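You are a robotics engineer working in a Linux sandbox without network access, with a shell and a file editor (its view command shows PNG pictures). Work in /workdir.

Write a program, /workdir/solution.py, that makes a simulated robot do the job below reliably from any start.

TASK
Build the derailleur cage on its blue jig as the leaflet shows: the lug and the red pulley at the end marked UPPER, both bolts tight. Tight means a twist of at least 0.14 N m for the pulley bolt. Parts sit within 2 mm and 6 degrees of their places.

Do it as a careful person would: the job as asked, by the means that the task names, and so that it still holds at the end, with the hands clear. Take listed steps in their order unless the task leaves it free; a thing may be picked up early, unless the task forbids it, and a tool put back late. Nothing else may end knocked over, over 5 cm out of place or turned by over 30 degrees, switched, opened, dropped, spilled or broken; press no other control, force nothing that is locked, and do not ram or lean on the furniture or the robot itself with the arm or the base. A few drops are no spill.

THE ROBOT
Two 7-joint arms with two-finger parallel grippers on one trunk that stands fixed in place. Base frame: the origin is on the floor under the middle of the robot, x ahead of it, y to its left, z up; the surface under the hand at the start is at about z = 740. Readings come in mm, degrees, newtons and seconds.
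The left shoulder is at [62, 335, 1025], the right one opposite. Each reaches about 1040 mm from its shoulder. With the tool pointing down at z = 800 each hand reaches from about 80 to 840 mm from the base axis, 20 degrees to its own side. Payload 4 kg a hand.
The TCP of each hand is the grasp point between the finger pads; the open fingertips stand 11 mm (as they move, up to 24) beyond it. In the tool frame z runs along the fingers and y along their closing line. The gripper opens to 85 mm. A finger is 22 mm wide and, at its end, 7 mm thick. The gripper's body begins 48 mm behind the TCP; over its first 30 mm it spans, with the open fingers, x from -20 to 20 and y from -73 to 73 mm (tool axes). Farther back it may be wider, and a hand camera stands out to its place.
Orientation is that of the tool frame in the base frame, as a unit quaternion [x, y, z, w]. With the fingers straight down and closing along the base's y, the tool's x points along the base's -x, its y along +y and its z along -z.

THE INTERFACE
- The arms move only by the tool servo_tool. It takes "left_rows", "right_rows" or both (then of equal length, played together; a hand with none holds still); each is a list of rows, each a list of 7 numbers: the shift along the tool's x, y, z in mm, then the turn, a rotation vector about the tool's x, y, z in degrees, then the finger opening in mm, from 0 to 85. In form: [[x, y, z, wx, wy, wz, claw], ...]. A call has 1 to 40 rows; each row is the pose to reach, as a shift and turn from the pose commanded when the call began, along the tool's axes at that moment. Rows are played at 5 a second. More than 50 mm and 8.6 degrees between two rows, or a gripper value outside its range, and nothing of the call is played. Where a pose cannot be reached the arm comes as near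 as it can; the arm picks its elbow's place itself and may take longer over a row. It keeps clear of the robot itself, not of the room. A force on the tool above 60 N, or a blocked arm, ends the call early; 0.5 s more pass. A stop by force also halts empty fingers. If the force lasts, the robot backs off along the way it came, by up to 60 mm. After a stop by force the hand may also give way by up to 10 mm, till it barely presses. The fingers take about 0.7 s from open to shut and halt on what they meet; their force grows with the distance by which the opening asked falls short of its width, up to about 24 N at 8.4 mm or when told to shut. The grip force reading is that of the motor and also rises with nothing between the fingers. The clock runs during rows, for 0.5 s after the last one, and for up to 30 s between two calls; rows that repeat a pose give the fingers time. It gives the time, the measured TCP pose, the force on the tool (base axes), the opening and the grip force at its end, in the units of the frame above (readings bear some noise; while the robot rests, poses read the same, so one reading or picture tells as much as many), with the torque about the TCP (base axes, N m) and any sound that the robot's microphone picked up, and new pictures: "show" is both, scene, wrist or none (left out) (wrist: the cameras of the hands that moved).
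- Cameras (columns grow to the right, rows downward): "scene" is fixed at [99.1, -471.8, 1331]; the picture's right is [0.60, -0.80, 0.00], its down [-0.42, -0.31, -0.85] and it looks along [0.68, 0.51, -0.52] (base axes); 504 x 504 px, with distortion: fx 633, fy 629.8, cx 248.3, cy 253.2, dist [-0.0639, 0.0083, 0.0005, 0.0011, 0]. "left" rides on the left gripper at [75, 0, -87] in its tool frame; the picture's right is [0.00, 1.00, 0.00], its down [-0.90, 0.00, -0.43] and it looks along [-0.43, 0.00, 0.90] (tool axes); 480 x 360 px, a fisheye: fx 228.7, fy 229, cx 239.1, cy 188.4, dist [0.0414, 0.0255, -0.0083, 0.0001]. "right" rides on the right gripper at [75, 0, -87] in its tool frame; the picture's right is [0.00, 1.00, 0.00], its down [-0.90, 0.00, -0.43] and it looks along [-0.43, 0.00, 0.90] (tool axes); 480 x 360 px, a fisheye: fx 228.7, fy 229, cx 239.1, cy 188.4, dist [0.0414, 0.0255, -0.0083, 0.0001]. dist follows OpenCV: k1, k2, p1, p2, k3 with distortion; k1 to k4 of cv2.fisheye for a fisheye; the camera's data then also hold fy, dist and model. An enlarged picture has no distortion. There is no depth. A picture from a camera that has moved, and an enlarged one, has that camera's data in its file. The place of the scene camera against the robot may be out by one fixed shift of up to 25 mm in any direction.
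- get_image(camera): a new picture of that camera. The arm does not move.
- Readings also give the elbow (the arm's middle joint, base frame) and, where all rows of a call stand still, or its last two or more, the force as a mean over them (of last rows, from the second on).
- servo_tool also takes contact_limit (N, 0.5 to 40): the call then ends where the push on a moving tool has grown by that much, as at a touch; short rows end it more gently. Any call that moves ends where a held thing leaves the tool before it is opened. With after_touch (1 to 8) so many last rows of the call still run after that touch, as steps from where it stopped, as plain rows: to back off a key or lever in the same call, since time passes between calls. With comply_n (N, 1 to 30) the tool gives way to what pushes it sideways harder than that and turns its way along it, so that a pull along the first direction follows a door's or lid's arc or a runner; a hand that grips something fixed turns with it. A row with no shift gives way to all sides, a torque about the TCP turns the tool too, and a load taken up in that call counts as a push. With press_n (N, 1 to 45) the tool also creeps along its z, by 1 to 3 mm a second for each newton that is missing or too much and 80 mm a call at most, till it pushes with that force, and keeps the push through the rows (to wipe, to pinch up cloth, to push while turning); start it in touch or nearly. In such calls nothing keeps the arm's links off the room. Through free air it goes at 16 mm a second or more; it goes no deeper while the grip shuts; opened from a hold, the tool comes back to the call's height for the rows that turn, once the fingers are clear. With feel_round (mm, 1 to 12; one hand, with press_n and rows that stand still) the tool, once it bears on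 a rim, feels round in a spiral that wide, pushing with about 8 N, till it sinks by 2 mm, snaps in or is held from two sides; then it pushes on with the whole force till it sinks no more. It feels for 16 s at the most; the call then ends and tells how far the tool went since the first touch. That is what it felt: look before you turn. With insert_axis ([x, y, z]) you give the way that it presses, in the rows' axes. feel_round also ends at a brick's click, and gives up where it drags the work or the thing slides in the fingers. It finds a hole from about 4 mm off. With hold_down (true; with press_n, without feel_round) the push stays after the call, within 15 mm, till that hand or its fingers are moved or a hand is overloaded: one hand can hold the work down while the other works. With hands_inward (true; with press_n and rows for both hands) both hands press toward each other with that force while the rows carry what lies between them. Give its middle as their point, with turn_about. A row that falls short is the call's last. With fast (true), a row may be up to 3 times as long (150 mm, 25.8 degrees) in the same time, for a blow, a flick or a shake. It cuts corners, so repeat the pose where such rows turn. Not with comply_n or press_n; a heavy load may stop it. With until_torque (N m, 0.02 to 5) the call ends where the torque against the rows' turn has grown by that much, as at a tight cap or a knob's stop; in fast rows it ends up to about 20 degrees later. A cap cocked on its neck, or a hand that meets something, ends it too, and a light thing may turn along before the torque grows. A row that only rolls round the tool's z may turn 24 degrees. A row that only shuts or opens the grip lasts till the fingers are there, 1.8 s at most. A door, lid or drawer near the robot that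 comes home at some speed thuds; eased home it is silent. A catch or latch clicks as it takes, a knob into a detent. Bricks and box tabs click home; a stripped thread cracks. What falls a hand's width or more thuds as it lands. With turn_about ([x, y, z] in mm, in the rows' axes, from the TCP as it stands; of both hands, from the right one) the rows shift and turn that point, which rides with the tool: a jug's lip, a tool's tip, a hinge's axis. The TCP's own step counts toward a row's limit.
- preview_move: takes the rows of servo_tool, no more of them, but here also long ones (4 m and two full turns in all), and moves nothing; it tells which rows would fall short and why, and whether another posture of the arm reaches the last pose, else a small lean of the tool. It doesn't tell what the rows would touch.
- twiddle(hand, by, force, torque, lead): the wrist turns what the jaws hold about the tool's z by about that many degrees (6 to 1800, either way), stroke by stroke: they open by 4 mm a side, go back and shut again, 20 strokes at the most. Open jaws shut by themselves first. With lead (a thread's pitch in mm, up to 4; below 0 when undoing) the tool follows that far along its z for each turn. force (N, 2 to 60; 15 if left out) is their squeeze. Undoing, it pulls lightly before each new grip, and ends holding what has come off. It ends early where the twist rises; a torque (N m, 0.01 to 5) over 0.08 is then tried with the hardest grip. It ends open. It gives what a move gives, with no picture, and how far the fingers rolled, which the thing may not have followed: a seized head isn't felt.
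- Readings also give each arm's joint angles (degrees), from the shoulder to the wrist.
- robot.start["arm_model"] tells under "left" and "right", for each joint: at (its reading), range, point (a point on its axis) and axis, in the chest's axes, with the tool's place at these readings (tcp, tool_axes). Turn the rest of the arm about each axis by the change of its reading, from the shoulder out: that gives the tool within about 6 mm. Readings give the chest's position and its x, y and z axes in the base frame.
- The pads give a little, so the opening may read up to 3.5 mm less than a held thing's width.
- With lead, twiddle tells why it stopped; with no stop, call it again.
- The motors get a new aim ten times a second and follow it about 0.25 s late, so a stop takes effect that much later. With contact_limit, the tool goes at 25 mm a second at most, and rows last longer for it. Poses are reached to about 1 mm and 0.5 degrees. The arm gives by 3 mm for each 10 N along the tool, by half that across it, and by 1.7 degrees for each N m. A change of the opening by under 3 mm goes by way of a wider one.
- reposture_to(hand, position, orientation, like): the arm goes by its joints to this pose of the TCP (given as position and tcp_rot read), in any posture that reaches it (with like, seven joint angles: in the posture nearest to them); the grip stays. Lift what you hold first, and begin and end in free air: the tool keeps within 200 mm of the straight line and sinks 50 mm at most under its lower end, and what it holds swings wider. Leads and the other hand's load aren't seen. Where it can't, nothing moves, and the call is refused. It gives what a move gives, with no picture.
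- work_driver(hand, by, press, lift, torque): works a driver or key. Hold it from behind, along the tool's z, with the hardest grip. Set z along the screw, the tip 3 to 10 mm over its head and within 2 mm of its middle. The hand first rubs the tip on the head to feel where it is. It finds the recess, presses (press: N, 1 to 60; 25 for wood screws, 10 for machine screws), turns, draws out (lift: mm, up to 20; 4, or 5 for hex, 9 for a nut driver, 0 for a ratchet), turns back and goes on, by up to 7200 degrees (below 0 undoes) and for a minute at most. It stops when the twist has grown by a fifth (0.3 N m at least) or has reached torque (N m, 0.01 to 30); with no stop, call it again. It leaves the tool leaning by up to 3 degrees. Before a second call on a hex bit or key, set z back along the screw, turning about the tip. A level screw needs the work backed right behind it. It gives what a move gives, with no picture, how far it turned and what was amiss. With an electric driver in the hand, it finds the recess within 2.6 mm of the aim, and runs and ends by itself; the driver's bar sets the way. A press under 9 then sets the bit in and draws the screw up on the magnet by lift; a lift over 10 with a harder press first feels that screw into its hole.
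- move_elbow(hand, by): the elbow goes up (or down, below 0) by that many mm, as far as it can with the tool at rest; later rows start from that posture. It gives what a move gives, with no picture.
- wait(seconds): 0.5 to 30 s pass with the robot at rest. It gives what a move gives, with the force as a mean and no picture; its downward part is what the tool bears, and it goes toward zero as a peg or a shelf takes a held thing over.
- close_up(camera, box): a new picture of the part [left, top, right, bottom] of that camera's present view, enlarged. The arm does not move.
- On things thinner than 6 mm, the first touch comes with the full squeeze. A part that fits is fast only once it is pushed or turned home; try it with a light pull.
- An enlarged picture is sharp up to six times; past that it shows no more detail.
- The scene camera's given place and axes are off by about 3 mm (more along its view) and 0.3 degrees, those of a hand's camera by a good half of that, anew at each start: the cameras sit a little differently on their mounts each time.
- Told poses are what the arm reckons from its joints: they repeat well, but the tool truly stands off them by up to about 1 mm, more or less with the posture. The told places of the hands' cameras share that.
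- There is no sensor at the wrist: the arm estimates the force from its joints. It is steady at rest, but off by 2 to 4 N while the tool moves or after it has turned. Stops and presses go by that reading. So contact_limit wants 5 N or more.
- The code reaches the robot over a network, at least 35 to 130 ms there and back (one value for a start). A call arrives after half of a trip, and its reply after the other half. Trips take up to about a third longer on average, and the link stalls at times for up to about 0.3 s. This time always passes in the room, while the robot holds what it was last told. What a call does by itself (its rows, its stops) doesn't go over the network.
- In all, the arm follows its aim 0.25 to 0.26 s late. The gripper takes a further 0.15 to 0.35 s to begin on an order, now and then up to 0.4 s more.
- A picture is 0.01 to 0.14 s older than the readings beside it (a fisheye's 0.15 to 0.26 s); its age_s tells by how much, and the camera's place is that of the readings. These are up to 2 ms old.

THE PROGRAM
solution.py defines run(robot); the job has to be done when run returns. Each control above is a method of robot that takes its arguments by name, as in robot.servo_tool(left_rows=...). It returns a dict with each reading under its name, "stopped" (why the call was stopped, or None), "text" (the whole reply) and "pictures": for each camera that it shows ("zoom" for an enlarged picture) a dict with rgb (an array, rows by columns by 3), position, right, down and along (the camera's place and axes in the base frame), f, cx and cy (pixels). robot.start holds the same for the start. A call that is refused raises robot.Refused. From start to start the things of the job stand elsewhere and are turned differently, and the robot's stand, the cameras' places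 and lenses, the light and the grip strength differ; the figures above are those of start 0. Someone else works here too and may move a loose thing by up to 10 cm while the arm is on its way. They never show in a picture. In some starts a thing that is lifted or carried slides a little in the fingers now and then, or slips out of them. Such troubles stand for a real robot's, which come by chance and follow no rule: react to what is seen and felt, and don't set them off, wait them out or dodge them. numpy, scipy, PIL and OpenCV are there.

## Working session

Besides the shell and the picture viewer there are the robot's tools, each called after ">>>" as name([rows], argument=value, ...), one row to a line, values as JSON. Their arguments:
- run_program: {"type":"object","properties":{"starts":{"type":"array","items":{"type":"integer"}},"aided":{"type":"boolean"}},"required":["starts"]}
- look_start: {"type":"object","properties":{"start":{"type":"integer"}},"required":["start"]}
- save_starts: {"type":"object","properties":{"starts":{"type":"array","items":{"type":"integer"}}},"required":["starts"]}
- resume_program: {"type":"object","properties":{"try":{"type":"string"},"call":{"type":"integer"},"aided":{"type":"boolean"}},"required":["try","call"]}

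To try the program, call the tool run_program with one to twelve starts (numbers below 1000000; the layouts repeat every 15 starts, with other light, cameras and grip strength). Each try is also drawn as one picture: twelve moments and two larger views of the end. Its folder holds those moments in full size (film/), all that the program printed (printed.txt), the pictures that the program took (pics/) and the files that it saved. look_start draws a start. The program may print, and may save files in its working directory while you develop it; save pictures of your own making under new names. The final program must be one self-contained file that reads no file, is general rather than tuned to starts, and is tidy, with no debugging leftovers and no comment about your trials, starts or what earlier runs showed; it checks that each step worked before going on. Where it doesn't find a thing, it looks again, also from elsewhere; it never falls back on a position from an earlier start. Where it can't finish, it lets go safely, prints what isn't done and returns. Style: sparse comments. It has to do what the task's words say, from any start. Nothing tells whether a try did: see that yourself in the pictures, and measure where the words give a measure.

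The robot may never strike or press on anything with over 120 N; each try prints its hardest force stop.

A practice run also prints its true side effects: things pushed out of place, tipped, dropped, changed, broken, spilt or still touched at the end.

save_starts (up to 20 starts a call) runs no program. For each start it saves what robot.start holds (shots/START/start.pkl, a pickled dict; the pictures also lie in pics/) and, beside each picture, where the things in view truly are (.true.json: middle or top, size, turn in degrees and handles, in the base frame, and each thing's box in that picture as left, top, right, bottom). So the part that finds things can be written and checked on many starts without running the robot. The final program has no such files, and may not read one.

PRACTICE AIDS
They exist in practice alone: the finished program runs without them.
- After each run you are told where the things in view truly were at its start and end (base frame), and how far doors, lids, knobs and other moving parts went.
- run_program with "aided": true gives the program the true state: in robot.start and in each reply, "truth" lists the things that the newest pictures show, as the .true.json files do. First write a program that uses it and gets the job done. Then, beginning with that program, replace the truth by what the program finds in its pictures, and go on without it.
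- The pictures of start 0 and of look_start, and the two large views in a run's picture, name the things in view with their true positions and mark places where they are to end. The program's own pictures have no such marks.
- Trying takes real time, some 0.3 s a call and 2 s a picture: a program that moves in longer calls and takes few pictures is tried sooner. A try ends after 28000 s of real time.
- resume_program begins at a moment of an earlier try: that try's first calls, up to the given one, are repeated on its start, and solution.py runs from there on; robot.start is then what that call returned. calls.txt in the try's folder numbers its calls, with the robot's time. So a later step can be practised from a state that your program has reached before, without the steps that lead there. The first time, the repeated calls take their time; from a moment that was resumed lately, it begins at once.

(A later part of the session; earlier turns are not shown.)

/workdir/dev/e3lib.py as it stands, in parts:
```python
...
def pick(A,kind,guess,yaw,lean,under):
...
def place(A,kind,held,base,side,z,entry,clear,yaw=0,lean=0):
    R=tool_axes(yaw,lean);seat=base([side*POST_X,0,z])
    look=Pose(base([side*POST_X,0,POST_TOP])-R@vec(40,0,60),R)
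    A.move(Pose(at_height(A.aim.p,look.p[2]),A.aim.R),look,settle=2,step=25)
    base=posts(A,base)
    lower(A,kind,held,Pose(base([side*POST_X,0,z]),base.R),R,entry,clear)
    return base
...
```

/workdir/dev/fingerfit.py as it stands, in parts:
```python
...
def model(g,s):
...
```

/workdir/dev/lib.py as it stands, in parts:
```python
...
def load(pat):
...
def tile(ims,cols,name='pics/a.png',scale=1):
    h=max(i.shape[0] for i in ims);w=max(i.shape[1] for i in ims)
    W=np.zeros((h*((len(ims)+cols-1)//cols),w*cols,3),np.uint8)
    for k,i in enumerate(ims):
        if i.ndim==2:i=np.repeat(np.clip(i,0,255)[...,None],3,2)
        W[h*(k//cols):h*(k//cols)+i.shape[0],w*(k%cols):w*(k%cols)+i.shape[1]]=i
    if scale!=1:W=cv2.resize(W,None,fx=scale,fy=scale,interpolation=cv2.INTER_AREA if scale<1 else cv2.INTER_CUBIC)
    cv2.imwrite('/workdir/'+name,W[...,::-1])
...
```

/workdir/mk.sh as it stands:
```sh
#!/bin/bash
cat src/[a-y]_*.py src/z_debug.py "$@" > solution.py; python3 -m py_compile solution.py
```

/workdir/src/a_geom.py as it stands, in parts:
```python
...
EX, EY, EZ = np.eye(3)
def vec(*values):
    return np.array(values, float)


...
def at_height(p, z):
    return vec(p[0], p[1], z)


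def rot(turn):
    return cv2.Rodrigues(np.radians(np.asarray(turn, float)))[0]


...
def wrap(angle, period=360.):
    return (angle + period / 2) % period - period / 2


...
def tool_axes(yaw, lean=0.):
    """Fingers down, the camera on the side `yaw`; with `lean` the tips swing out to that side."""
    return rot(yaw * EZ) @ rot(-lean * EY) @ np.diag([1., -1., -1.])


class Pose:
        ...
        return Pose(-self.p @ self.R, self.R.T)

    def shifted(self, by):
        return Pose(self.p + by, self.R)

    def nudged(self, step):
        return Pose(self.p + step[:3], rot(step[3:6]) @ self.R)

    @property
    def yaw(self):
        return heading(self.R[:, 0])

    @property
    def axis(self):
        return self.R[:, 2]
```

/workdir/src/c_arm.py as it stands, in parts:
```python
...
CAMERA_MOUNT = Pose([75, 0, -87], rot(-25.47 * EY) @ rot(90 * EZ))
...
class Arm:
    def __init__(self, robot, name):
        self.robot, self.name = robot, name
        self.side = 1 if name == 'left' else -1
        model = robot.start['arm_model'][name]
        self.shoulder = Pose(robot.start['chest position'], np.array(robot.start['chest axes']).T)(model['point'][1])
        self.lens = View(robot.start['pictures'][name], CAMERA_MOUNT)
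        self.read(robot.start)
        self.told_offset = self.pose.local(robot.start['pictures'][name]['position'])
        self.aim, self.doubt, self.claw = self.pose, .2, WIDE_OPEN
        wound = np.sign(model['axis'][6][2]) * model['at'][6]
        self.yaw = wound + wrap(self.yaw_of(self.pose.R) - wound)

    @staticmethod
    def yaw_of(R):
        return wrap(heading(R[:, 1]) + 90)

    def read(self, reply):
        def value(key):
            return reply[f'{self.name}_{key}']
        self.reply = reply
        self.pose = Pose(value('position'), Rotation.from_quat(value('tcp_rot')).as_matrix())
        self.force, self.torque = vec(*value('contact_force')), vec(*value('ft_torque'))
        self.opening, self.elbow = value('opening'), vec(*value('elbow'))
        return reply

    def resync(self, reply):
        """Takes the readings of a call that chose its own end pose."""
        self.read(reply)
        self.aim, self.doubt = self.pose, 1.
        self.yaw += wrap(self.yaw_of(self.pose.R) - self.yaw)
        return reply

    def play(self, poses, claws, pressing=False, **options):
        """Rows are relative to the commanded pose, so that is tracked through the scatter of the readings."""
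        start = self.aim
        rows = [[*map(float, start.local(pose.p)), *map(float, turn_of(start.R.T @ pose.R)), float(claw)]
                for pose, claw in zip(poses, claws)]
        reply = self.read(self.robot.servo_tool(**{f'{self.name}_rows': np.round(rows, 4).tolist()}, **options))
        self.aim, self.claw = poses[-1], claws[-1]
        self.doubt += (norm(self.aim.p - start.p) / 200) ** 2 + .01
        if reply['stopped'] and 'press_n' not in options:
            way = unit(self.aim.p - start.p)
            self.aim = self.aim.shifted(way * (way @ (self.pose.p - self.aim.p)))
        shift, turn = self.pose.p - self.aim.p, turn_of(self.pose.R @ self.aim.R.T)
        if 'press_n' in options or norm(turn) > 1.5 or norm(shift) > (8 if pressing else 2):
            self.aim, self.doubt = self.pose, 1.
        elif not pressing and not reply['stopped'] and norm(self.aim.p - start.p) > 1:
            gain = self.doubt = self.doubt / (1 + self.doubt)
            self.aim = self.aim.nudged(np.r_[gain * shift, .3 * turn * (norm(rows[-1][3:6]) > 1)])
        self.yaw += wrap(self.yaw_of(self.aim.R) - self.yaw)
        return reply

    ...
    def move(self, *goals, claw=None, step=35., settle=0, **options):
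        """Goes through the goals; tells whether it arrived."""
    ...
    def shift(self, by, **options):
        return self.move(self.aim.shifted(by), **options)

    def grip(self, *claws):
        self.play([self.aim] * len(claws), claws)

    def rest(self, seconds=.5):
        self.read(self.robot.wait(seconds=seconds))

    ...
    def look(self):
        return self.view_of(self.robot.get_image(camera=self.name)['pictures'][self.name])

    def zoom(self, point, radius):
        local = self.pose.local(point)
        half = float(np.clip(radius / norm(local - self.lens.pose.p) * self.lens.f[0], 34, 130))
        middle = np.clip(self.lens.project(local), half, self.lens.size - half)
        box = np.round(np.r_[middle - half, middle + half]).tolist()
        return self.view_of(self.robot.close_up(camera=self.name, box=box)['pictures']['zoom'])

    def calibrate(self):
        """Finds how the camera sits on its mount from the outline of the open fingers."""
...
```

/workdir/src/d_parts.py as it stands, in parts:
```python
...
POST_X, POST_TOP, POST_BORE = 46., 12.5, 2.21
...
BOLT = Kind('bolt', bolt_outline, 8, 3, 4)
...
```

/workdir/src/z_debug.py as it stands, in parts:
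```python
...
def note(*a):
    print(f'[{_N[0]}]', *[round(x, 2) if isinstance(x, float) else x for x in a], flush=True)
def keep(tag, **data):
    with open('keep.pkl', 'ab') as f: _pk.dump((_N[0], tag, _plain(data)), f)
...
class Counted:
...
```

```bash
cd /workdir && grep -v "^right_\|^chest\|^\['" runs/010_start10/printed.txt; cat runs/010_start10/calls.txt | tail -16; ls runs/010_start10 runs/010_start10/*/ | head -60; python3 - <<'EOF'
exec(open('dev/lib.py').read())
D=load('010*')
tile([v.rgb for d in D for v in d['views']],4)
EOF
```

```text
[2] yaw -19.9 [638.3 177.5 849.1]
[4] pre bolt [641.16 175.93 796.01] d [ 1.56 -0.47  0.01] 0.05 0.0 0.44
[5] [640.6 176.2 818.6] [641.16 175.93 819.08]
[6]   twiddle fingers rolled: 920.0 | strokes: 6
time_s: 275.4
left_position: [637.9, 176.3, 815.3]
left_tcp_rot: [0.177, 0.984, 0.0, 0.002]
left_contact_force: [3.8, -2.8, -4.1]
left_mean force: [3.97, -3.85, -4.12]
left_ft_torque: [0.53, 0.67, 0.28]
left_opening: 14.0
left_grasp_force: 0.1
left_joint angles: [-4.6, 59.0, -43.5, 69.0, 40.2, 66.5, 160.6]
left_elbow: [416.9, 366.0, 1245.1]
fingers rolled: 920.0
strokes: 6
[6] [637.9 176.3 815.3] 159.61 14.0
[8] T outer cage plate [641.0, 135.0, 781.0] -89.0 0 [774.0, 788.0]
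[8] T inner cage plate [638.0, 130.0, 787.0] -89.0 0 [786.0, 789.0]
[8] T upper pulley [638.0, 176.0, 781.0] -89.0 0 [779.0, 784.0]
[8] T dust shield [638.0, 176.0, 778.0] -89.0 0 [777.0, 779.0]
[8] T dust shield [637.0, 176.0, 785.0] -29.0 0 [784.0, 786.0]
[8] T lower pulley [639.0, 84.0, 780.0] -56.0 7 [774.0, 787.0]
[8] T pulley bolt [637.0, 176.0, 790.0] 100.0 0 [782.0, 797.0]
[9]   twiddle fingers rolled: 900.0 | strokes: 6
time_s: 346.3
left_position: [637.8, 175.8, 813.1]
left_tcp_rot: [0.182, 0.983, 0.001, 0.001]
left_contact_force: [2.3, -3.6, -3.5]
left_mean force: [2.34, -3.69, -3.45]
left_ft_torque: [0.76, 0.5, 0.42]
left_opening: 14.0
left_grasp_force: 0.2
left_joint angles: [-4.4, 59.1, -43.1, 68.8, 39.9, 66.4, 161.3]
left_elbow: [417.0, 364.1, 1243.8]
fingers rolled: 900.0
strokes: 6
[9] [637.8 175.8 813.1] 159.02 14.0
[11] T outer cage plate [641.0, 135.0, 781.0] -89.0 0 [774.0, 788.0]
[11] T inner cage plate [638.0, 130.0, 787.0] -89.0 0 [786.0, 789.0]
[11] T upper pulley [637.0, 176.0, 781.0] -89.0 0 [779.0, 784.0]
[11] T pulley bush [637.0, 176.0, 781.0] -89.0 0 [779.0, 784.0]
[11] T dust shield [637.0, 176.0, 785.0] -29.0 0 [784.0, 786.0]
[11] T lower pulley [639.0, 84.0, 780.0] -55.0 7 [774.0, 787.0]
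[11] T pulley bolt [637.0, 176.0, 787.0] -81.0 0 [780.0, 795.0]
[12]   twiddle fingers rolled: 264.0 | strokes: 4 | stopped: it turns too hard, or the strokes slip, at about 0.18 N m
time_s: 387.5
left_position: [639.5, 175.5, 813.0]
left_tcp_rot: [-0.302, 0.953, 0.001, -0.001]
left_contact_force: [1.9, -3.0, -1.1]
left_mean force: [1.61, -2.91, -1.25]
left_ft_torque: [0.72, 0.48, 0.08]
left_opening: 14.3
left_grasp_force: 0.0
left_joint angles: [0.5, 56.1, -31.0, 68.2, 28.7, 63.3, 111.9]
left_elbow: [406.9, 332.9, 1262.0]
fingers rolled: 264.0
strokes: 4
stopped: it turns too hard, or the strokes slip, at about 0.18 N m
[12] [639.5 175.5 813. ] 215.17 14.3
[14] T outer cage plate [641.0, 135.0, 781.0] -91.0 0 [774.0, 788.0]
[14] T inner cage plate [638.0, 130.0, 787.0] -91.0 0 [786.0, 789.0]
[14] T upper pulley [639.0, 176.0, 781.0] -91.0 0 [779.0, 784.0]
[14] T dust shield [639.0, 176.0, 778.0] -91.0 0 [777.0, 779.0]
[14] T lower pulley [637.0, 84.0, 780.0] -58.0 7 [774.0, 787.0]
[14] T pulley bolt [639.0, 176.0, 787.0] -49.0 0 [779.0, 794.0]
196 207.9 s close_up
197 208.0 s get_image
198 208.1 s get_image
199 208.2 s get_image
200 209.7 s servo_tool
201 209.8 s close_up
202 211.8 s servo_tool
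203 275.4 s twiddle
204 275.5 s close_up
205 275.6 s get_image
206 346.3 s twiddle
207 346.3 s close_up
208 346.4 s get_image
209 387.5 s twiddle
210 387.6 s close_up
211 387.7 s get_image
runs/010_start10:
calls.txt
film
film.png
keep.pkl
pics
printed.txt
solution.py

runs/010_start10/film/:
00_208s.png
01_208s.png
02_208s.png
03_275s.png
04_276s.png
05_346s.png
06_346s.png
07_346s.png
08_388s.png
09_388s.png
10_388s.png
11_388s.png

runs/010_start10/pics/:
228_scene.json
228_scene.png
229_left.json
229_left.png
230_right.json
230_right.png
232_zoom.json
232_zoom.png
236_zoom.json
236_zoom.png
237_scene.json
237_scene.png
240_zoom.json
240_zoom.png
241_scene.json
241_scene.png
244_zoom.json
244_zoom.png
245_scene.json
245_scene.png
```

View /workdir/pics/a.png

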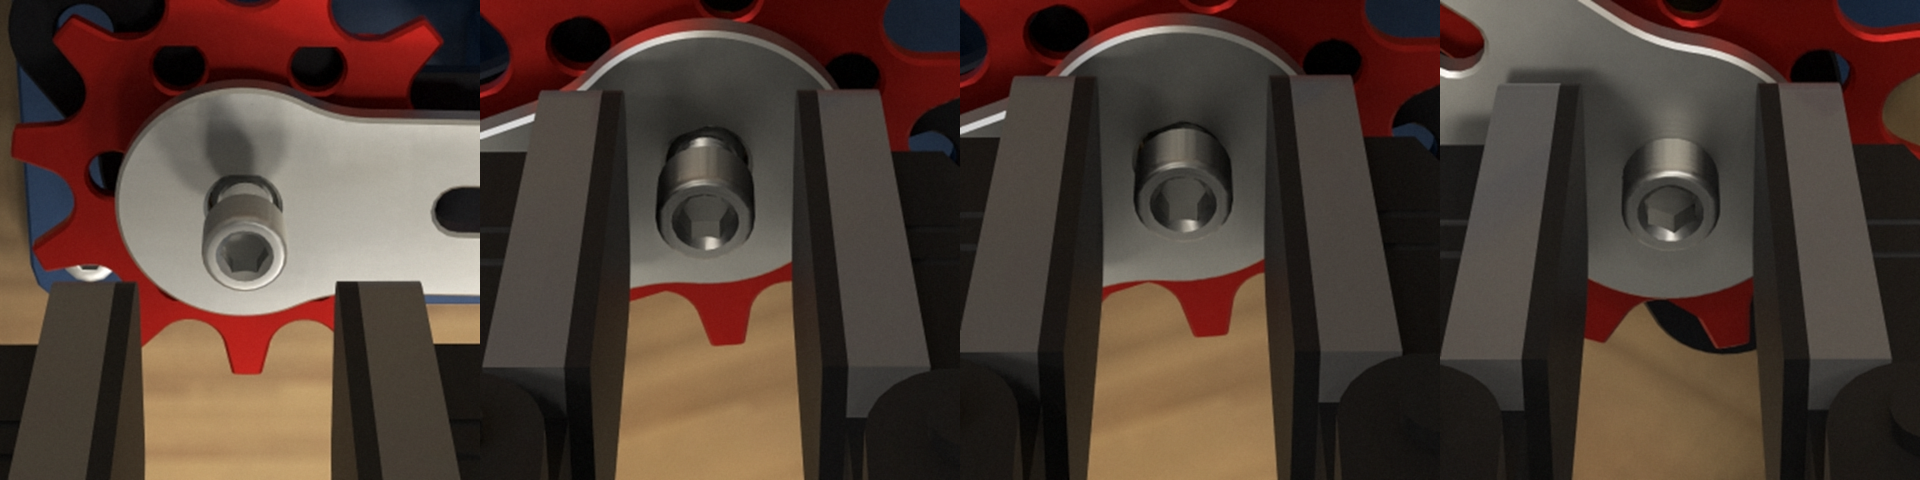

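```bash
cd /workdir && cat > dev/e5.py <<'EOF'
def byaw(robot):
    robot.get_image(camera='left')
    b=[t for t in robot.truth if t['name']=='pulley bolt' and t['centre'][2]>770]
    o=[t for t in robot.truth if t['name']=='outer cage plate']
    return b[0] if b else None,o[0]['yaw'] if o else None
def run(robot):
    robot=Counted(robot)
    L=Arm(robot,'left');L.claw=14
    L.yaw=wrap(L.yaw_of(L.pose.R)); note('yaw',L.yaw,L.pose.p, L.reply['left_joint angles'])
    print(byaw(robot))
    c=vec(638.5,176,813.4)
    for stroke in range(3):
        L.move(Pose(c,tool_axes(80)),claw=14)
        L.move(Pose(c,tool_axes(72)),settle=3);note('open',L.torque,L.force,L.reply['left_joint angles'][6])
        L.grip(0,0,0);note('shut',L.torque,L.force,L.reply['left_grasp_force'],L.opening)
        for y in np.arange(57,-80,-15):
            L.move(Pose(c,tool_axes(y)),pressing=True)
            t=L.torque.copy();f=L.force
            b,o=byaw(robot)
            note(y,L.yaw_of(L.pose.R),'tz',t[2],f,b['yaw'],o,b['foot_top_z'])
        L.rest(1);note('rest',L.torque)
        L.rest(3);note('rest',L.torque)
        L.grip(14,14,14);note('opened',L.torque)
        c[2]-=.3
EOF
./mk.sh dev/e3lib.py dev/e5.py
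```

```text
(no output)
```

>>> resume_program(try="010_start10", call=208, aided=true)

```text
start 10: the program crashed; ended at 358 s after 22 calls; force stops 0; side effects: cg bolt is still touched; picture: runs/011_start10/film.png
truly, at the start (base frame, mm): outer cage plate middle [601.0, 314.0, 767.0], turned -90.0 degrees; inner cage plate middle [698.0, 314.0, 761.0], turned -87.0 degrees; upper pulley middle [658.0, -15.0, 762.0], turned -90.0 degrees; pulley bush middle [610.0, -15.0, 762.0], turned -90.0 degrees; dust shield middle [576.0, 2.0, 761.0], turned -90.0 degrees; dust shield middle [576.0, -74.0, 761.0], turned -90.0 degrees; lower pulley middle [658.0, -93.0, 762.0], turned -90.0 degrees; pulley bush middle [610.0, -95.0, 762.0], turned -90.0 degrees; dust shield middle [576.0, -36.0, 761.0], turned -90.0 degrees; dust shield middle [576.0, -112.0, 761.0], turned -89.0 degrees; pulley bolt middle [740.0, 66.0, 747.0], turned -81.0 degrees; pulley bolt middle [759.0, -34.0, 747.0], turned -26.0 degrees; nineteen tooth sprocket middle [578.0, -256.0, 788.0], turned 90.0 degrees; hex driver middle [718.0, -103.0, 815.0], turned -90.0 degrees; seventeen tooth sprocket middle [633.0, -256.0, 784.0], turned 90.0 degrees; twenty-five tooth sprocket middle [687.0, -257.0, 801.0], turned 90.0 degrees
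truly, at the end (base frame, mm): outer cage plate middle [641.0, 135.0, 781.0], turned -90.0 degrees; inner cage plate middle [638.0, 130.0, 787.0], turned -90.0 degrees; upper pulley middle [638.0, 177.0, 781.0], turned -91.0 degrees; lower pulley middle [638.0, 84.0, 780.0], turned -57.0 degrees; pulley bolt middle [638.0, 177.0, 787.0], turned -82.0 degrees; pulley bolt middle [759.0, -34.0, 747.0], turned -26.0 degrees; fifteen tooth sprocket middle [578.0, -372.0, 780.0], turned 90.0 degrees; leaflet middle [886.0, 219.0, 873.0], turned -96.0 degrees; twenty-one tooth sprocket middle [633.0, -372.0, 793.0], turned 90.0 degrees; nineteen tooth sprocket middle [578.0, -256.0, 788.0], turned 90.0 degrees; twenty-three tooth sprocket middle [688.0, -372.0, 797.0], turned 90.0 degrees; seventeen tooth sprocket middle [633.0, -256.0, 784.0], turned 90.0 degrees; hex driver middle [718.0, -103.0, 815.0], turned -90.0 degrees; twenty-five tooth sprocket middle [687.0, -257.0, 801.0], turned 90.0 degrees; thirteen tooth sprocket middle [556.0, -640.0, 765.0], turned -99.0 degrees; cassette spacer middle [628.0, -640.0, 765.0], turned -90.0 degrees
rvo_tool left hand out of reach, approached as far as the arm can: row 1 (row 1: joint 7 at its end (1 is at the shoulder); short by 0.0 mm and 8.0 degrees)
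[12] 27 128.2 tz 0.32 [ 4.4 -2.  -3.4] -82.0 -90.0 [780.0, 795.0]
[13]   servo_tool left hand out of reach, approached as far as the arm can: row 1 (row 1: joint 7 at its end (1 is at the shoulder); short by 0.0 mm and 8.0 degrees)
[14] 12 128.2 tz 0.33 [ 4.4 -1.8 -3.4] -82.0 -90.0 [780.0, 795.0]
[15]   servo_tool left hand out of reach, approached as far as the arm can: row 1 (row 1: joint 7 at its end (1 is at the shoulder); short by 0.0 mm and 8.0 degrees)
[16] -3 128.2 tz 0.33 [ 4.5 -1.9 -3.2] -82.0 -90.0 [780.0, 795.0]
[17]   servo_tool left hand out of reach, approached as far as the arm can: row 1 (row 1: joint 7 at its end (1 is at the shoulder); short by 0.0 mm and 8.0 degrees)
[18] -18 128.2 tz 0.33 [ 4.2 -2.1 -3.2] -82.0 -90.0 [780.0, 795.0]
[19]   servo_tool left hand out of reach, approached as far as the arm can: row 1 (row 1: joint 7 at its end (1 is at the shoulder); short by 0.0 mm and 8.0 degrees)
[20] -33 128.2 tz 0.33 [ 4.4 -2.  -3.3] -82.0 -90.0 [780.0, 795.0]
[21]   servo_tool left hand out of reach, approached as far as the arm can: row 1 (row 1: joint 7 at its end (1 is at the shoulder); short by 0.0 mm and 8.0 degrees)
Traceback (most recent call last):
  File "solution.py", line 671, in run
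    L.move(Pose(c,tool_axes(y)),pressing=True)
    ~~~~~~^^^^^^^^^^^^^^^^^^^^^^^^^^^^^^^^^^^^
  File "solution.py", line 387, in move
    if self.play(poses[:count], [self.claw if claw is None else claw] * count, **options)['stopped']:
       ~~~~~~~~~^^^^^^^^^^^^^^^^^^^^^^^^^^^^^^^^^^^^^^^^^^^^^^^^^^^^^^^^^^^^^^^^^^^^^^^^^
  File "solution.py", line 353, in play
    reply = self.read(self.robot.servo_tool(**{f'{self.name}_rows': np.round(rows, 4).tolist()}, **options))
                      ~~~~~~~~~~~~~~~~~~~~~^^^^^^^^^^^^^^^^^^^^^^^^^^^^^^^^^^^^^^^^^^^^^^^^^^^^^^^^^^^^^^^^
  File "solution.py", line 594, in call
    r = f(**k)
Refused: row 1 steps farther than a row can; nothing moved
```

```bash
cd /workdir && cat runs/011_start10/printed.txt
```

```text
[2] yaw 159.02 [637.8 175.6 812.9] [-4.4, 59.1, -43.1, 68.8, 39.9, 66.4, 161.3]
({'name': 'pulley bolt', 'centre': [637.0, 176.0, 787.0], 'size': [8.0, 8.0, 15.0], 'yaw': -81.0, 'tilt': 0, 'foot_top_z': [780.0, 795.0]}, -89.0)
[4]   servo_tool left hand out of reach, approached as far as the arm can: row 5 (row 5: joint 7 at its end (1 is at the shoulder); short by 0.0 mm and 6.0 degrees)
[5]   servo_tool left hand out of reach, approached as far as the arm can: row 1 (row 1: joint 7 at its end (1 is at the shoulder); short by 0.0 mm and 7.0 degrees)
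[5] open [0.43 0.99 0.34] [ 4.6 -1.7 -2.3] 175.2
[6] shut [0.44 0.94 0.34] [ 4.5 -1.8 -3.3] 32.3 7.3
[7]   servo_tool left hand out of reach, approached as far as the arm can: row 1 (row 1: joint 7 at its end (1 is at the shoulder); short by 0.0 mm and 7.0 degrees)
[8] 57 128.2 tz 0.35 [ 4.5 -1.8 -3.5] -82.0 -90.0 [780.0, 795.0]
[9]   servo_tool left hand out of reach, approached as far as the arm can: row 1 (row 1: joint 7 at its end (1 is at the shoulder); short by 0.0 mm and 7.0 degrees)
[10] 42 128.2 tz 0.34 [ 4.3 -1.8 -3.4] -82.0 -90.0 [780.0, 795.0]
[11]   servo_tool left hand out of reach, approached as far as the arm can: row 1 (row 1: joint 7 at its end (1 is at the shoulder); short by 0.0 mm and 8.0 degrees)
[12] 27 128.2 tz 0.32 [ 4.4 -2.  -3.4] -82.0 -90.0 [780.0, 795.0]
[13]   servo_tool left hand out of reach, approached as far as the arm can: row 1 (row 1: joint 7 at its end (1 is at the shoulder); short by 0.0 mm and 8.0 degrees)
[14] 12 128.2 tz 0.33 [ 4.4 -1.8 -3.4] -82.0 -90.0 [780.0, 795.0]
[15]   servo_tool left hand out of reach, approached as far as the arm can: row 1 (row 1: joint 7 at its end (1 is at the shoulder); short by 0.0 mm and 8.0 degrees)
[16] -3 128.2 tz 0.33 [ 4.5 -1.9 -3.2] -82.0 -90.0 [780.0, 795.0]
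[17]   servo_tool left hand out of reach, approached as far as the arm can: row 1 (row 1: joint 7 at its end (1 is at the shoulder); short by 0.0 mm and 8.0 degrees)
[18] -18 128.2 tz 0.33 [ 4.2 -2.1 -3.2] -82.0 -90.0 [780.0, 795.0]
[19]   servo_tool left hand out of reach, approached as far as the arm can: row 1 (row 1: joint 7 at its end (1 is at the shoulder); short by 0.0 mm and 8.0 degrees)
[20] -33 128.2 tz 0.33 [ 4.4 -2.  -3.3] -82.0 -90.0 [780.0, 795.0]
[21]   servo_tool left hand out of reach, approached as far as the arm can: row 1 (row 1: joint 7 at its end (1 is at the shoulder); short by 0.0 mm and 8.0 degrees)
Traceback (most recent call last):
  File "solution.py", line 671, in run
    L.move(Pose(c,tool_axes(y)),pressing=True)
    ~~~~~~^^^^^^^^^^^^^^^^^^^^^^^^^^^^^^^^^^^^
  File "solution.py", line 387, in move
    if self.play(poses[:count], [self.claw if claw is None else claw] * count, **options)['stopped']:
       ~~~~~~~~~^^^^^^^^^^^^^^^^^^^^^^^^^^^^^^^^^^^^^^^^^^^^^^^^^^^^^^^^^^^^^^^^^^^^^^^^^
  File "solution.py", line 353, in play
    reply = self.read(self.robot.servo_tool(**{f'{self.name}_rows': np.round(rows, 4).tolist()}, **options))
                      ~~~~~~~~~~~~~~~~~~~~~^^^^^^^^^^^^^^^^^^^^^^^^^^^^^^^^^^^^^^^^^^^^^^^^^^^^^^^^^^^^^^^^
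  File "solution.py", line 594, in call
    r = f(**k)
Refused: row 1 steps farther than a row can; nothing moved
```

```bash
cd /workdir && python3 - <<'EOF'
s=open('src/c_arm.py').read()
s=s.replace("""        wound = np.sign(model['axis'][6][2]) * model['at'][6]
        self.yaw = wound + wrap(self.yaw_of(self.pose.R) - wound)
""","")
s=s.replace("""    def read(self, reply):""","""    @property
    def yaw(self):
        \"\"\"The commanded yaw, counted on past half a turn as the last joint is wound.\"\"\"
        return wrap(self.yaw_of(self.aim.R) + self.joints[6]) - self.joints[6]

    def read(self, reply):""")
s=s.replace("self.opening, self.elbow = value('opening'), vec(*value('elbow'))","self.opening, self.elbow, self.joints = value('opening'), vec(*value('elbow')), vec(*value('joint angles'))")
s=s.replace("        self.yaw += wrap(self.yaw_of(self.pose.R) - self.yaw)\n","").replace("        self.yaw += wrap(self.yaw_of(self.aim.R) - self.yaw)\n","")
open('src/c_arm.py','w').write(s)
s=open('dev/e5.py').read().replace("L.yaw=wrap(L.yaw_of(L.pose.R)); ","")
open('dev/e5.py','w').write(s)
EOF
./mk.sh dev/e3lib.py dev/e5.py
```

```text
(no output)
```

>>> resume_program(try="010_start10", call=208, aided=true)

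```text
start 10: the program ran to its end; ended at 425 s after 82 calls; force stops 0; side effects: none; picture: runs/012_start10/film.png
truly, at the start (base frame, mm): outer cage plate middle [601.0, 314.0, 767.0], turned -90.0 degrees; inner cage plate middle [698.0, 314.0, 761.0], turned -87.0 degrees; upper pulley middle [658.0, -15.0, 762.0], turned -90.0 degrees; pulley bush middle [610.0, -15.0, 762.0], turned -90.0 degrees; dust shield middle [576.0, 2.0, 761.0], turned -90.0 degrees; dust shield middle [576.0, -74.0, 761.0], turned -90.0 degrees; lower pulley middle [658.0, -93.0, 762.0], turned -90.0 degrees; pulley bush middle [610.0, -95.0, 762.0], turned -90.0 degrees; dust shield middle [576.0, -36.0, 761.0], turned -90.0 degrees; dust shield middle [576.0, -112.0, 761.0], turned -89.0 degrees; pulley bolt middle [740.0, 66.0, 747.0], turned -81.0 degrees; pulley bolt middle [759.0, -34.0, 747.0], turned -26.0 degrees; nineteen tooth sprocket middle [578.0, -256.0, 788.0], turned 90.0 degrees; hex driver middle [718.0, -103.0, 815.0], turned -90.0 degrees; seventeen tooth sprocket middle [633.0, -256.0, 784.0], turned 90.0 degrees; twenty-five tooth sprocket middle [687.0, -257.0, 801.0], turned 90.0 degrees
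truly, at the end (base frame, mm): outer cage plate middle [641.0, 134.0, 781.0], turned -91.0 degrees; inner cage plate middle [638.0, 130.0, 787.0], turned -91.0 degrees; upper pulley middle [638.0, 176.0, 781.0], turned -91.0 degrees; lower pulley middle [637.0, 83.0, 780.0], turned -57.0 degrees; dust shield middle [635.0, 99.0, 778.0], turned -38.0 degrees; pulley bolt middle [638.0, 176.0, 787.0], turned -49.0 degrees; pulley bolt middle [759.0, -34.0, 747.0], turned -26.0 degrees; fifteen tooth sprocket middle [578.0, -372.0, 780.0], turned 90.0 degrees; leaflet middle [886.0, 219.0, 873.0], turned -96.0 degrees; twenty-one tooth sprocket middle [633.0, -372.0, 793.0], turned 90.0 degrees; nineteen tooth sprocket middle [578.0, -256.0, 788.0], turned 90.0 degrees; twenty-three tooth sprocket middle [688.0, -372.0, 797.0], turned 90.0 degrees; seventeen tooth sprocket middle [633.0, -256.0, 784.0], turned 90.0 degrees; hex driver middle [718.0, -103.0, 815.0], turned -90.0 degrees; twenty-five tooth sprocket middle [687.0, -257.0, 801.0], turned 90.0 degrees; thirteen tooth sprocket middle [556.0, -640.0, 765.0], turned -99.0 degrees
 -2.9] 32.9 8.0
[9] 57 57.23 tz -0.07 [-0.9 -1.7 -3.4] -95.0 -90.0 [780.0, 795.0]
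[11] 42 42.2 tz -0.1 [-1.1 -1.7 -2. ] -110.0 -90.0 [780.0, 795.0]
[13] 27 27.29 tz -0.05 [-1.  -0.7 -1.8] -125.0 -90.0 [780.0, 795.0]
[15] 12 12.05 tz 0.03 [-0.9 -1.6 -2.3] -141.0 -90.0 [780.0, 795.0]
[17] -3 -2.86 tz 0.05 [-1.1 -2.8 -1.5] -155.0 -90.0 [780.0, 795.0]
[19] -18 -17.72 tz 0.01 [-0.1 -0.6 -2.3] -170.0 -90.0 [780.0, 795.0]
[21] -33 -32.88 tz 0.07 [-0.5 -2.4 -3. ] 175.0 -91.0 [780.0, 795.0]
[23] -48 -48.01 tz -0.08 [-1.5 -2.4 -2.4] 160.0 -91.0 [780.0, 795.0]
[25] -63 -62.77 tz 0.12 [-1.1 -1.1 -1.6] 145.0 -91.0 [780.0, 795.0]
[27] -78 -77.66 tz 0.17 [-1.7 -2.  -1.5] 130.0 -91.0 [780.0, 795.0]
[28] rest [ 0.3  -0.42  0.2 ]
[29] rest [ 0.27 -0.38  0.18]
[30] opened [ 0.17 -0.32  0.13]
[32] open [0.26 0.16 0.03] [ 1.  -1.6 -2.6] -73.8
[33] shut [0.25 0.16 0.03] [ 1.  -1.4 -2.6] 32.6 8.0
[35] 57 57.33 tz -0.05 [ 0.7 -1.4 -2.4] 115.0 -90.0 [780.0, 795.0]
[37] 42 42.09 tz 0.03 [-0.5 -1.3 -0.3] 100.0 -90.0 [780.0, 795.0]
[39] 27 27.18 tz -0.07 [ 0.1 -1.6 -0.6] 85.0 -90.0 [780.0, 795.0]
[41] 12 12.17 tz -0.03 [ 1.2 -1.4 -0.5] 70.0 -90.0 [780.0, 795.0]
[43] -3 -2.98 tz 0.18 [ 0.3 -2.  -0.8] 55.0 -90.0 [779.0, 795.0]
[45] -18 -17.83 tz 0.11 [-0.1 -1.1 -2.3] 40.0 -90.0 [779.0, 794.0]
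[47] -33 -32.63 tz -0.11 [-0.7 -1.3 -3.1] 25.0 -90.0 [779.0, 794.0]
[49] -48 -48.16 tz -0.08 [ 0.1 -3.1 -2.6] 10.0 -90.0 [779.0, 794.0]
[51] -63 -62.93 tz 0.02 [-0.9 -1.1 -1.3] -5.0 -91.0 [779.0, 794.0]
[53] -78 -77.66 tz 0.19 [-0.3 -0.9 -1.6] -19.0 -91.0 [779.0, 794.0]
[54] rest [0.23 0.16 0.19]
[55] rest [0.22 0.13 0.18]
[56] opened [0.21 0.17 0.19]
[58] open [ 0.38  0.14 -0.05] [-0.5 -1.3 -0.8] -74.0
[59] shut [ 0.44  0.1  -0.1 ] [-0.8 -1.7 -1.3] 32.8 8.0
[61] 57 57.33 tz 0.08 [-1.2 -0.9 -1.1] -34.0 -90.0 [779.0, 794.0]
[63] 42 42.31 tz 0.07 [ 0.1 -1.3 -2.2] -45.0 -91.0 [779.0, 794.0]
[65] 27 27.66 tz 0.19 [ 0.1 -1.2 -1.3] -49.0 -92.0 [779.0, 795.0]
[67] 12 12.29 tz 0.0 [-0.7 -1.1 -1.6] -49.0 -92.0 [779.0, 794.0]
[69] -3 -2.86 tz -0.24 [-1.4 -1.2 -1.7] -48.0 -91.0 [779.0, 794.0]
[71] -18 -17.72 tz -0.01 [-1.3 -0.8 -0.3] -49.0 -92.0 [779.0, 794.0]
[73] -33 -32.74 tz 0.21 [-2.   0.4  0. ] -51.0 -92.0 [779.0, 794.0]
[75] -48 -47.54 tz -0.01 [1.2 0.3 0.9] -50.0 -92.0 [779.0, 794.0]
[77] -63 -62.77 tz -0.07 [ 2.9 -1.  -0.1] -50.0 -91.0 [779.0, 794.0]
[79] -78 -77.66 tz 0.02 [ 3.2 -0.1  0.4] -49.0 -91.0 [779.0, 794.0]
[80] rest [0.31 0.41 0.02]
[81] rest [0.37 0.41 0.03]
[82] opened [0.24 0.46 0.03]
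```

```bash
cd /workdir && cat runs/012_start10/printed.txt
```

```text
[2] yaw -200.98 [637.8 175.6 812.9] [-4.4, 59.1, -43.1, 68.8, 39.9, 66.4, 161.3]
({'name': 'pulley bolt', 'centre': [637.0, 176.0, 787.0], 'size': [8.0, 8.0, 15.0], 'yaw': -81.0, 'tilt': 0, 'foot_top_z': [780.0, 795.0]}, -89.0)
[6] open [ 0.5  -0.13  0.04] [-1.  -2.4 -2.8] -74.1
[7] shut [ 0.49 -0.11  0.03] [-1.1 -2.2 -2.9] 32.9 8.0
[9] 57 57.23 tz -0.07 [-0.9 -1.7 -3.4] -95.0 -90.0 [780.0, 795.0]
[11] 42 42.2 tz -0.1 [-1.1 -1.7 -2. ] -110.0 -90.0 [780.0, 795.0]
[13] 27 27.29 tz -0.05 [-1.  -0.7 -1.8] -125.0 -90.0 [780.0, 795.0]
[15] 12 12.05 tz 0.03 [-0.9 -1.6 -2.3] -141.0 -90.0 [780.0, 795.0]
[17] -3 -2.86 tz 0.05 [-1.1 -2.8 -1.5] -155.0 -90.0 [780.0, 795.0]
[19] -18 -17.72 tz 0.01 [-0.1 -0.6 -2.3] -170.0 -90.0 [780.0, 795.0]
[21] -33 -32.88 tz 0.07 [-0.5 -2.4 -3. ] 175.0 -91.0 [780.0, 795.0]
[23] -48 -48.01 tz -0.08 [-1.5 -2.4 -2.4] 160.0 -91.0 [780.0, 795.0]
[25] -63 -62.77 tz 0.12 [-1.1 -1.1 -1.6] 145.0 -91.0 [780.0, 795.0]
[27] -78 -77.66 tz 0.17 [-1.7 -2.  -1.5] 130.0 -91.0 [780.0, 795.0]
[28] rest [ 0.3  -0.42  0.2 ]
[29] rest [ 0.27 -0.38  0.18]
[30] opened [ 0.17 -0.32  0.13]
[32] open [0.26 0.16 0.03] [ 1.  -1.6 -2.6] -73.8
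[33] shut [0.25 0.16 0.03] [ 1.  -1.4 -2.6] 32.6 8.0
[35] 57 57.33 tz -0.05 [ 0.7 -1.4 -2.4] 115.0 -90.0 [780.0, 795.0]
[37] 42 42.09 tz 0.03 [-0.5 -1.3 -0.3] 100.0 -90.0 [780.0, 795.0]
[39] 27 27.18 tz -0.07 [ 0.1 -1.6 -0.6] 85.0 -90.0 [780.0, 795.0]
[41] 12 12.17 tz -0.03 [ 1.2 -1.4 -0.5] 70.0 -90.0 [780.0, 795.0]
[43] -3 -2.98 tz 0.18 [ 0.3 -2.  -0.8] 55.0 -90.0 [779.0, 795.0]
[45] -18 -17.83 tz 0.11 [-0.1 -1.1 -2.3] 40.0 -90.0 [779.0, 794.0]
[47] -33 -32.63 tz -0.11 [-0.7 -1.3 -3.1] 25.0 -90.0 [779.0, 794.0]
[49] -48 -48.16 tz -0.08 [ 0.1 -3.1 -2.6] 10.0 -90.0 [779.0, 794.0]
[51] -63 -62.93 tz 0.02 [-0.9 -1.1 -1.3] -5.0 -91.0 [779.0, 794.0]
[53] -78 -77.66 tz 0.19 [-0.3 -0.9 -1.6] -19.0 -91.0 [779.0, 794.0]
[54] rest [0.23 0.16 0.19]
[55] rest [0.22 0.13 0.18]
[56] opened [0.21 0.17 0.19]
[58] open [ 0.38  0.14 -0.05] [-0.5 -1.3 -0.8] -74.0
[59] shut [ 0.44  0.1  -0.1 ] [-0.8 -1.7 -1.3] 32.8 8.0
[61] 57 57.33 tz 0.08 [-1.2 -0.9 -1.1] -34.0 -90.0 [779.0, 794.0]
[63] 42 42.31 tz 0.07 [ 0.1 -1.3 -2.2] -45.0 -91.0 [779.0, 794.0]
[65] 27 27.66 tz 0.19 [ 0.1 -1.2 -1.3] -49.0 -92.0 [779.0, 795.0]
[67] 12 12.29 tz 0.0 [-0.7 -1.1 -1.6] -49.0 -92.0 [779.0, 794.0]
[69] -3 -2.86 tz -0.24 [-1.4 -1.2 -1.7] -48.0 -91.0 [779.0, 794.0]
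[71] -18 -17.72 tz -0.01 [-1.3 -0.8 -0.3] -49.0 -92.0 [779.0, 794.0]
[73] -33 -32.74 tz 0.21 [-2.   0.4  0. ] -51.0 -92.0 [779.0, 794.0]
[75] -48 -47.54 tz -0.01 [1.2 0.3 0.9] -50.0 -92.0 [779.0, 794.0]
[77] -63 -62.77 tz -0.07 [ 2.9 -1.  -0.1] -50.0 -91.0 [779.0, 794.0]
[79] -78 -77.66 tz 0.02 [ 3.2 -0.1  0.4] -49.0 -91.0 [779.0, 794.0]
[80] rest [0.31 0.41 0.02]
[81] rest [0.37 0.41 0.03]
[82] opened [0.24 0.46 0.03]
```

```bash
cd /workdir && grep -il "grasp" runs/*/printed.txt; cat > dev/e6.py <<'EOF'
def run(robot):
    out=[]
    for c in (10,0):
        r=robot.servo_tool(left_rows=[[0,0,0,0,0,0,c]]*3,right_rows=[[0,0,0,0,0,0,c]]*3)
        out+=[r['left_grasp_force'],r['right_grasp_force'],r['left_opening']]
    print(out)
EOF
cp dev/e6.py solution.py; grep -i "grasp" runs/00[2-7]*/printed.txt | head -20
```

```text
runs/003_start10/printed.txt
runs/004_start10/printed.txt
runs/010_start10/printed.txt
runs/003_start10/printed.txt:left_grasp_force: 0.0
runs/003_start10/printed.txt:right_grasp_force: 0.1
runs/004_start10/printed.txt:left_grasp_force: 0.0
runs/004_start10/printed.txt:right_grasp_force: 0.0
```

>>> run_program(starts=[0,10,3], aided=true)

```text
start 0: the program ran to its end; ended at 4 s after 2 calls; force stops 0; side effects: none; picture: runs/013_start0/film.png
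truly, at the start (base frame, mm): outer cage plate middle [651.0, 164.0, 767.0], turned -90.0 degrees; inner cage plate middle [739.0, 167.0, 761.0], turned -95.0 degrees; upper pulley middle [708.0, -165.0, 762.0], turned -90.0 degrees; pulley bush middle [660.0, -165.0, 762.0], turned -90.0 degrees; dust shield middle [626.0, -148.0, 761.0], turned -90.0 degrees; dust shield middle [626.0, -224.0, 761.0], turned -90.0 degrees; lower pulley middle [708.0, -243.0, 762.0], turned -90.0 degrees; pulley bush middle [662.0, -192.0, 750.0], turned -94.0 degrees; dust shield middle [626.0, -186.0, 761.0], turned -90.0 degrees; dust shield middle [626.0, -262.0, 761.0], turned -90.0 degrees; pulley bolt middle [808.0, -134.0, 747.0], turned -80.0 degrees; nineteen tooth sprocket middle [628.0, -406.0, 788.0], turned 90.0 degrees; seventeen tooth sprocket middle [683.0, -406.0, 784.0], turned 90.0 degrees; fifteen tooth sprocket middle [628.0, -522.0, 780.0], turned 90.0 degrees; twenty-five tooth sprocket middle [737.0, -407.0, 801.0], turned 90.0 degrees; twenty-one tooth sprocket middle [683.0, -522.0, 793.0], turned 90.0 degrees
truly, at the end (base frame, mm): outer cage plate middle [651.0, 164.0, 767.0], turned -90.0 degrees; inner cage plate middle [739.0, 167.0, 761.0], turned -95.0 degrees; upper pulley middle [708.0, -165.0, 762.0], turned -90.0 degrees; pulley bush middle [660.0, -165.0, 762.0], turned -90.0 degrees; dust shield middle [626.0, -148.0, 761.0], turned -90.0 degrees; dust shield middle [626.0, -224.0, 761.0], turned -90.0 degrees; lower pulley middle [708.0, -243.0, 762.0], turned -90.0 degrees; pulley bush middle [662.0, -192.0, 750.0], turned -94.0 degrees; dust shield middle [626.0, -186.0, 761.0], turned -90.0 degrees; dust shield middle [626.0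, -262.0, 761.0], turned -90.0 degrees; pulley bolt middle [808.0, -134.0, 747.0], turned -80.0 degrees; nineteen tooth sprocket middle [628.0, -406.0, 788.0], turned 90.0 degrees; seventeen tooth sprocket middle [683.0, -406.0, 784.0], turned 90.0 degrees; fifteen tooth sprocket middle [628.0, -522.0, 780.0], turned 90.0 degrees; twenty-five tooth sprocket middle [737.0, -407.0, 801.0], turned 90.0 degrees; twenty-one tooth sprocket middle [683.0, -522.0, 793.0], turned 90.0 degrees
[0.1, 0.1, 10.4, 17.4, 17.1, 0.0]

start 10: the program ran to its end; ended at 4 s after 2 calls; force stops 0; side effects: none; picture: runs/013_start10/film.png
truly, at the start (base frame, mm): outer cage plate middle [601.0, 314.0, 767.0], turned -90.0 degrees; inner cage plate middle [698.0, 314.0, 761.0], turned -87.0 degrees; upper pulley middle [658.0, -15.0, 762.0], turned -90.0 degrees; pulley bush middle [610.0, -15.0, 762.0], turned -90.0 degrees; dust shield middle [576.0, 2.0, 761.0], turned -90.0 degrees; dust shield middle [576.0, -74.0, 761.0], turned -90.0 degrees; lower pulley middle [658.0, -93.0, 762.0], turned -90.0 degrees; pulley bush middle [610.0, -95.0, 762.0], turned -90.0 degrees; dust shield middle [576.0, -36.0, 761.0], turned -90.0 degrees; dust shield middle [576.0, -112.0, 761.0], turned -89.0 degrees; pulley bolt middle [740.0, 66.0, 747.0], turned -81.0 degrees; pulley bolt middle [759.0, -34.0, 747.0], turned -26.0 degrees; nineteen tooth sprocket middle [578.0, -256.0, 788.0], turned 90.0 degrees; hex driver middle [718.0, -103.0, 815.0], turned -90.0 degrees; seventeen tooth sprocket middle [633.0, -256.0, 784.0], turned 90.0 degrees; twenty-five tooth sprocket middle [687.0, -257.0, 801.0], turned 90.0 degrees
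truly, at the end (base frame, mm): outer cage plate middle [601.0, 314.0, 767.0], turned -90.0 degrees; inner cage plate middle [698.0, 314.0, 761.0], turned -87.0 degrees; upper pulley middle [658.0, -15.0, 762.0], turned -90.0 degrees; pulley bush middle [610.0, -15.0, 762.0], turned -90.0 degrees; dust shield middle [576.0, 2.0, 761.0], turned -90.0 degrees; dust shield middle [576.0, -74.0, 761.0], turned -90.0 degrees; lower pulley middle [658.0, -93.0, 762.0], turned -90.0 degrees; pulley bush middle [610.0, -95.0, 762.0], turned -90.0 degrees; dust shield middle [576.0, -36.0, 761.0], turned -90.0 degrees; dust shield middle [576.0, -112.0, 761.0], turned -89.0 degrees; pulley bolt middle [740.0, 66.0, 747.0], turned -81.0 degrees; pulley bolt middle [759.0, -34.0, 747.0], turned -26.0 degrees; nineteen tooth sprocket middle [578.0, -256.0, 788.0], turned 90.0 degrees; hex driver middle [718.0, -103.0, 815.0], turned -90.0 degrees; seventeen tooth sprocket middle [633.0, -256.0, 784.0], turned 90.0 degrees; twenty-five tooth sprocket middle [687.0, -257.0, 801.0], turned 90.0 degrees
[0.2, 0.1, 9.4, 26.5, 26.4, 0.0]

start 3: the program ran to its end; ended at 4 s after 2 calls; force stops 0; side effects: none; picture: runs/013_start3/film.png
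truly, at the start (base frame, mm): outer cage plate middle [651.0, 314.0, 767.0], turned -90.0 degrees; inner cage plate middle [730.0, 314.0, 761.0], turned -94.0 degrees; upper pulley middle [708.0, -15.0, 762.0], turned -90.0 degrees; pulley bush middle [660.0, -15.0, 762.0], turned -90.0 degrees; dust shield middle [626.0, 2.0, 761.0], turned -90.0 degrees; dust shield middle [626.0, -74.0, 761.0], turned -90.0 degrees; lower pulley middle [708.0, -93.0, 762.0], turned -90.0 degrees; pulley bush middle [660.0, -95.0, 762.0], turned -90.0 degrees; dust shield middle [626.0, -36.0, 761.0], turned -90.0 degrees; dust shield middle [626.0, -112.0, 761.0], turned -90.0 degrees; pulley bolt middle [840.0, 62.0, 747.0], turned -108.0 degrees; nineteen tooth sprocket middle [628.0, -256.0, 788.0], turned 90.0 degrees; seventeen tooth sprocket middle [683.0, -256.0, 784.0], turned 90.0 degrees; fifteen tooth sprocket middle [628.0, -372.0, 780.0], turned 90.0 degrees; hex driver middle [768.0, -103.0, 815.0], turned -90.0 degrees; twenty-five tooth sprocket middle [737.0, -257.0, 801.0], turned 90.0 degrees
truly, at the end (base frame, mm): outer cage plate middle [651.0, 314.0, 767.0], turned -90.0 degrees; inner cage plate middle [730.0, 314.0, 761.0], turned -94.0 degrees; upper pulley middle [708.0, -15.0, 762.0], turned -90.0 degrees; pulley bush middle [660.0, -15.0, 762.0], turned -90.0 degrees; dust shield middle [626.0, 2.0, 761.0], turned -90.0 degrees; dust shield middle [626.0, -74.0, 761.0], turned -90.0 degrees; lower pulley middle [708.0, -93.0, 762.0], turned -90.0 degrees; pulley bush middle [660.0, -95.0, 762.0], turned -90.0 degrees; dust shield middle [626.0, -36.0, 761.0], turned -90.0 degrees; dust shield middle [626.0, -112.0, 761.0], turned -90.0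 degrees; pulley bolt middle [840.0, 62.0, 747.0], turned -108.0 degrees; nineteen tooth sprocket middle [628.0, -256.0, 788.0], turned 90.0 degrees; seventeen tooth sprocket middle [683.0, -256.0, 784.0], turned 90.0 degrees; fifteen tooth sprocket middle [628.0, -372.0, 780.0], turned 90.0 degrees; hex driver middle [768.0, -103.0, 815.0], turned -90.0 degrees; twenty-five tooth sprocket middle [737.0, -257.0, 801.0], turned 90.0 degrees
[0.0, 0.2, 10.5, 20.5, 21.2, 0.0]
```

```bash
cd /workdir && tail -2 runs/012_start10/calls.txt; cat > dev/e7.py <<'EOF'
def byaw(robot,cam='right'):
    robot.get_image(camera=cam)
    return [(t['name'][:9],t['centre'],t['yaw'],t['tilt'],t['foot_top_z']) for t in robot.truth if t['name'] in('pulley bolt','outer cage plate','hex driver')]
def strokes(A,c,n,z0,lo=-100,hi=140):
    for k in range(n):
        A.move(Pose(at_height(c,z0),tool_axes(hi)),claw=16)
        A.grip(0,0)
        z0-=.8*(hi-lo)/360
        A.move(Pose(at_height(c,max(z0,814.6)),tool_axes(lo)),pressing=True)
        A.grip(16,16);z0=max(z0,814.6)
        note(byaw(A.robot,A.name))
def run(robot):
    robot=Counted(robot)
    L=Arm(robot,'left');L.claw=14;R=Arm(robot,'right');R.calibrate()
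    L.lens.pose=Pose(CAMERA_MOUNT.p+[-1.17,1.01,-1.83],rot([-.03,-.07,.12])@CAMERA_MOUNT.R)
    L.shift(80*EZ);L.move(Pose([520,380,950],tool_axes(0)),claw=85)
    Z=lambda p,y=0:Pose(p,rot(y*EZ))
    d=vec(718,-103,0)
    for yaw,lean,p in ((170,-35,[640,-90,880]),(130,-30,[660,-30,880])):
        R.move(Pose([600,-100,980],tool_axes(yaw,lean)),Pose(p,tool_axes(yaw,lean)),settle=2)
        keep('drv',views=[R.look(),R.zoom(d+815*EZ,75),R.zoom(d+770*EZ,30),R.zoom(d+865*EZ,30)]);note(R.joints)
    R.move(Pose([640,0,900],tool_axes(100)),Pose([700,0,900],tool_axes(70,15)))
    held=pick(R,BOLT,Z([759,-34,752]),70,15,1)
    base=Z([638,130,775.5],89)
    base=place(R,BOLT,held,base,-1,POST_TOP+12-5,5,0,40,15)
    c=base([-POST_X,0,0])
    R.move(Pose(at_height(c,840),tool_axes(40)))
    strokes(R,c,10,819)
    R.shift(40*EZ)
EOF
./mk.sh dev/e3lib.py dev/e7.py
```

```text
289 423.8 s wait
290 425.4 s servo_tool
```

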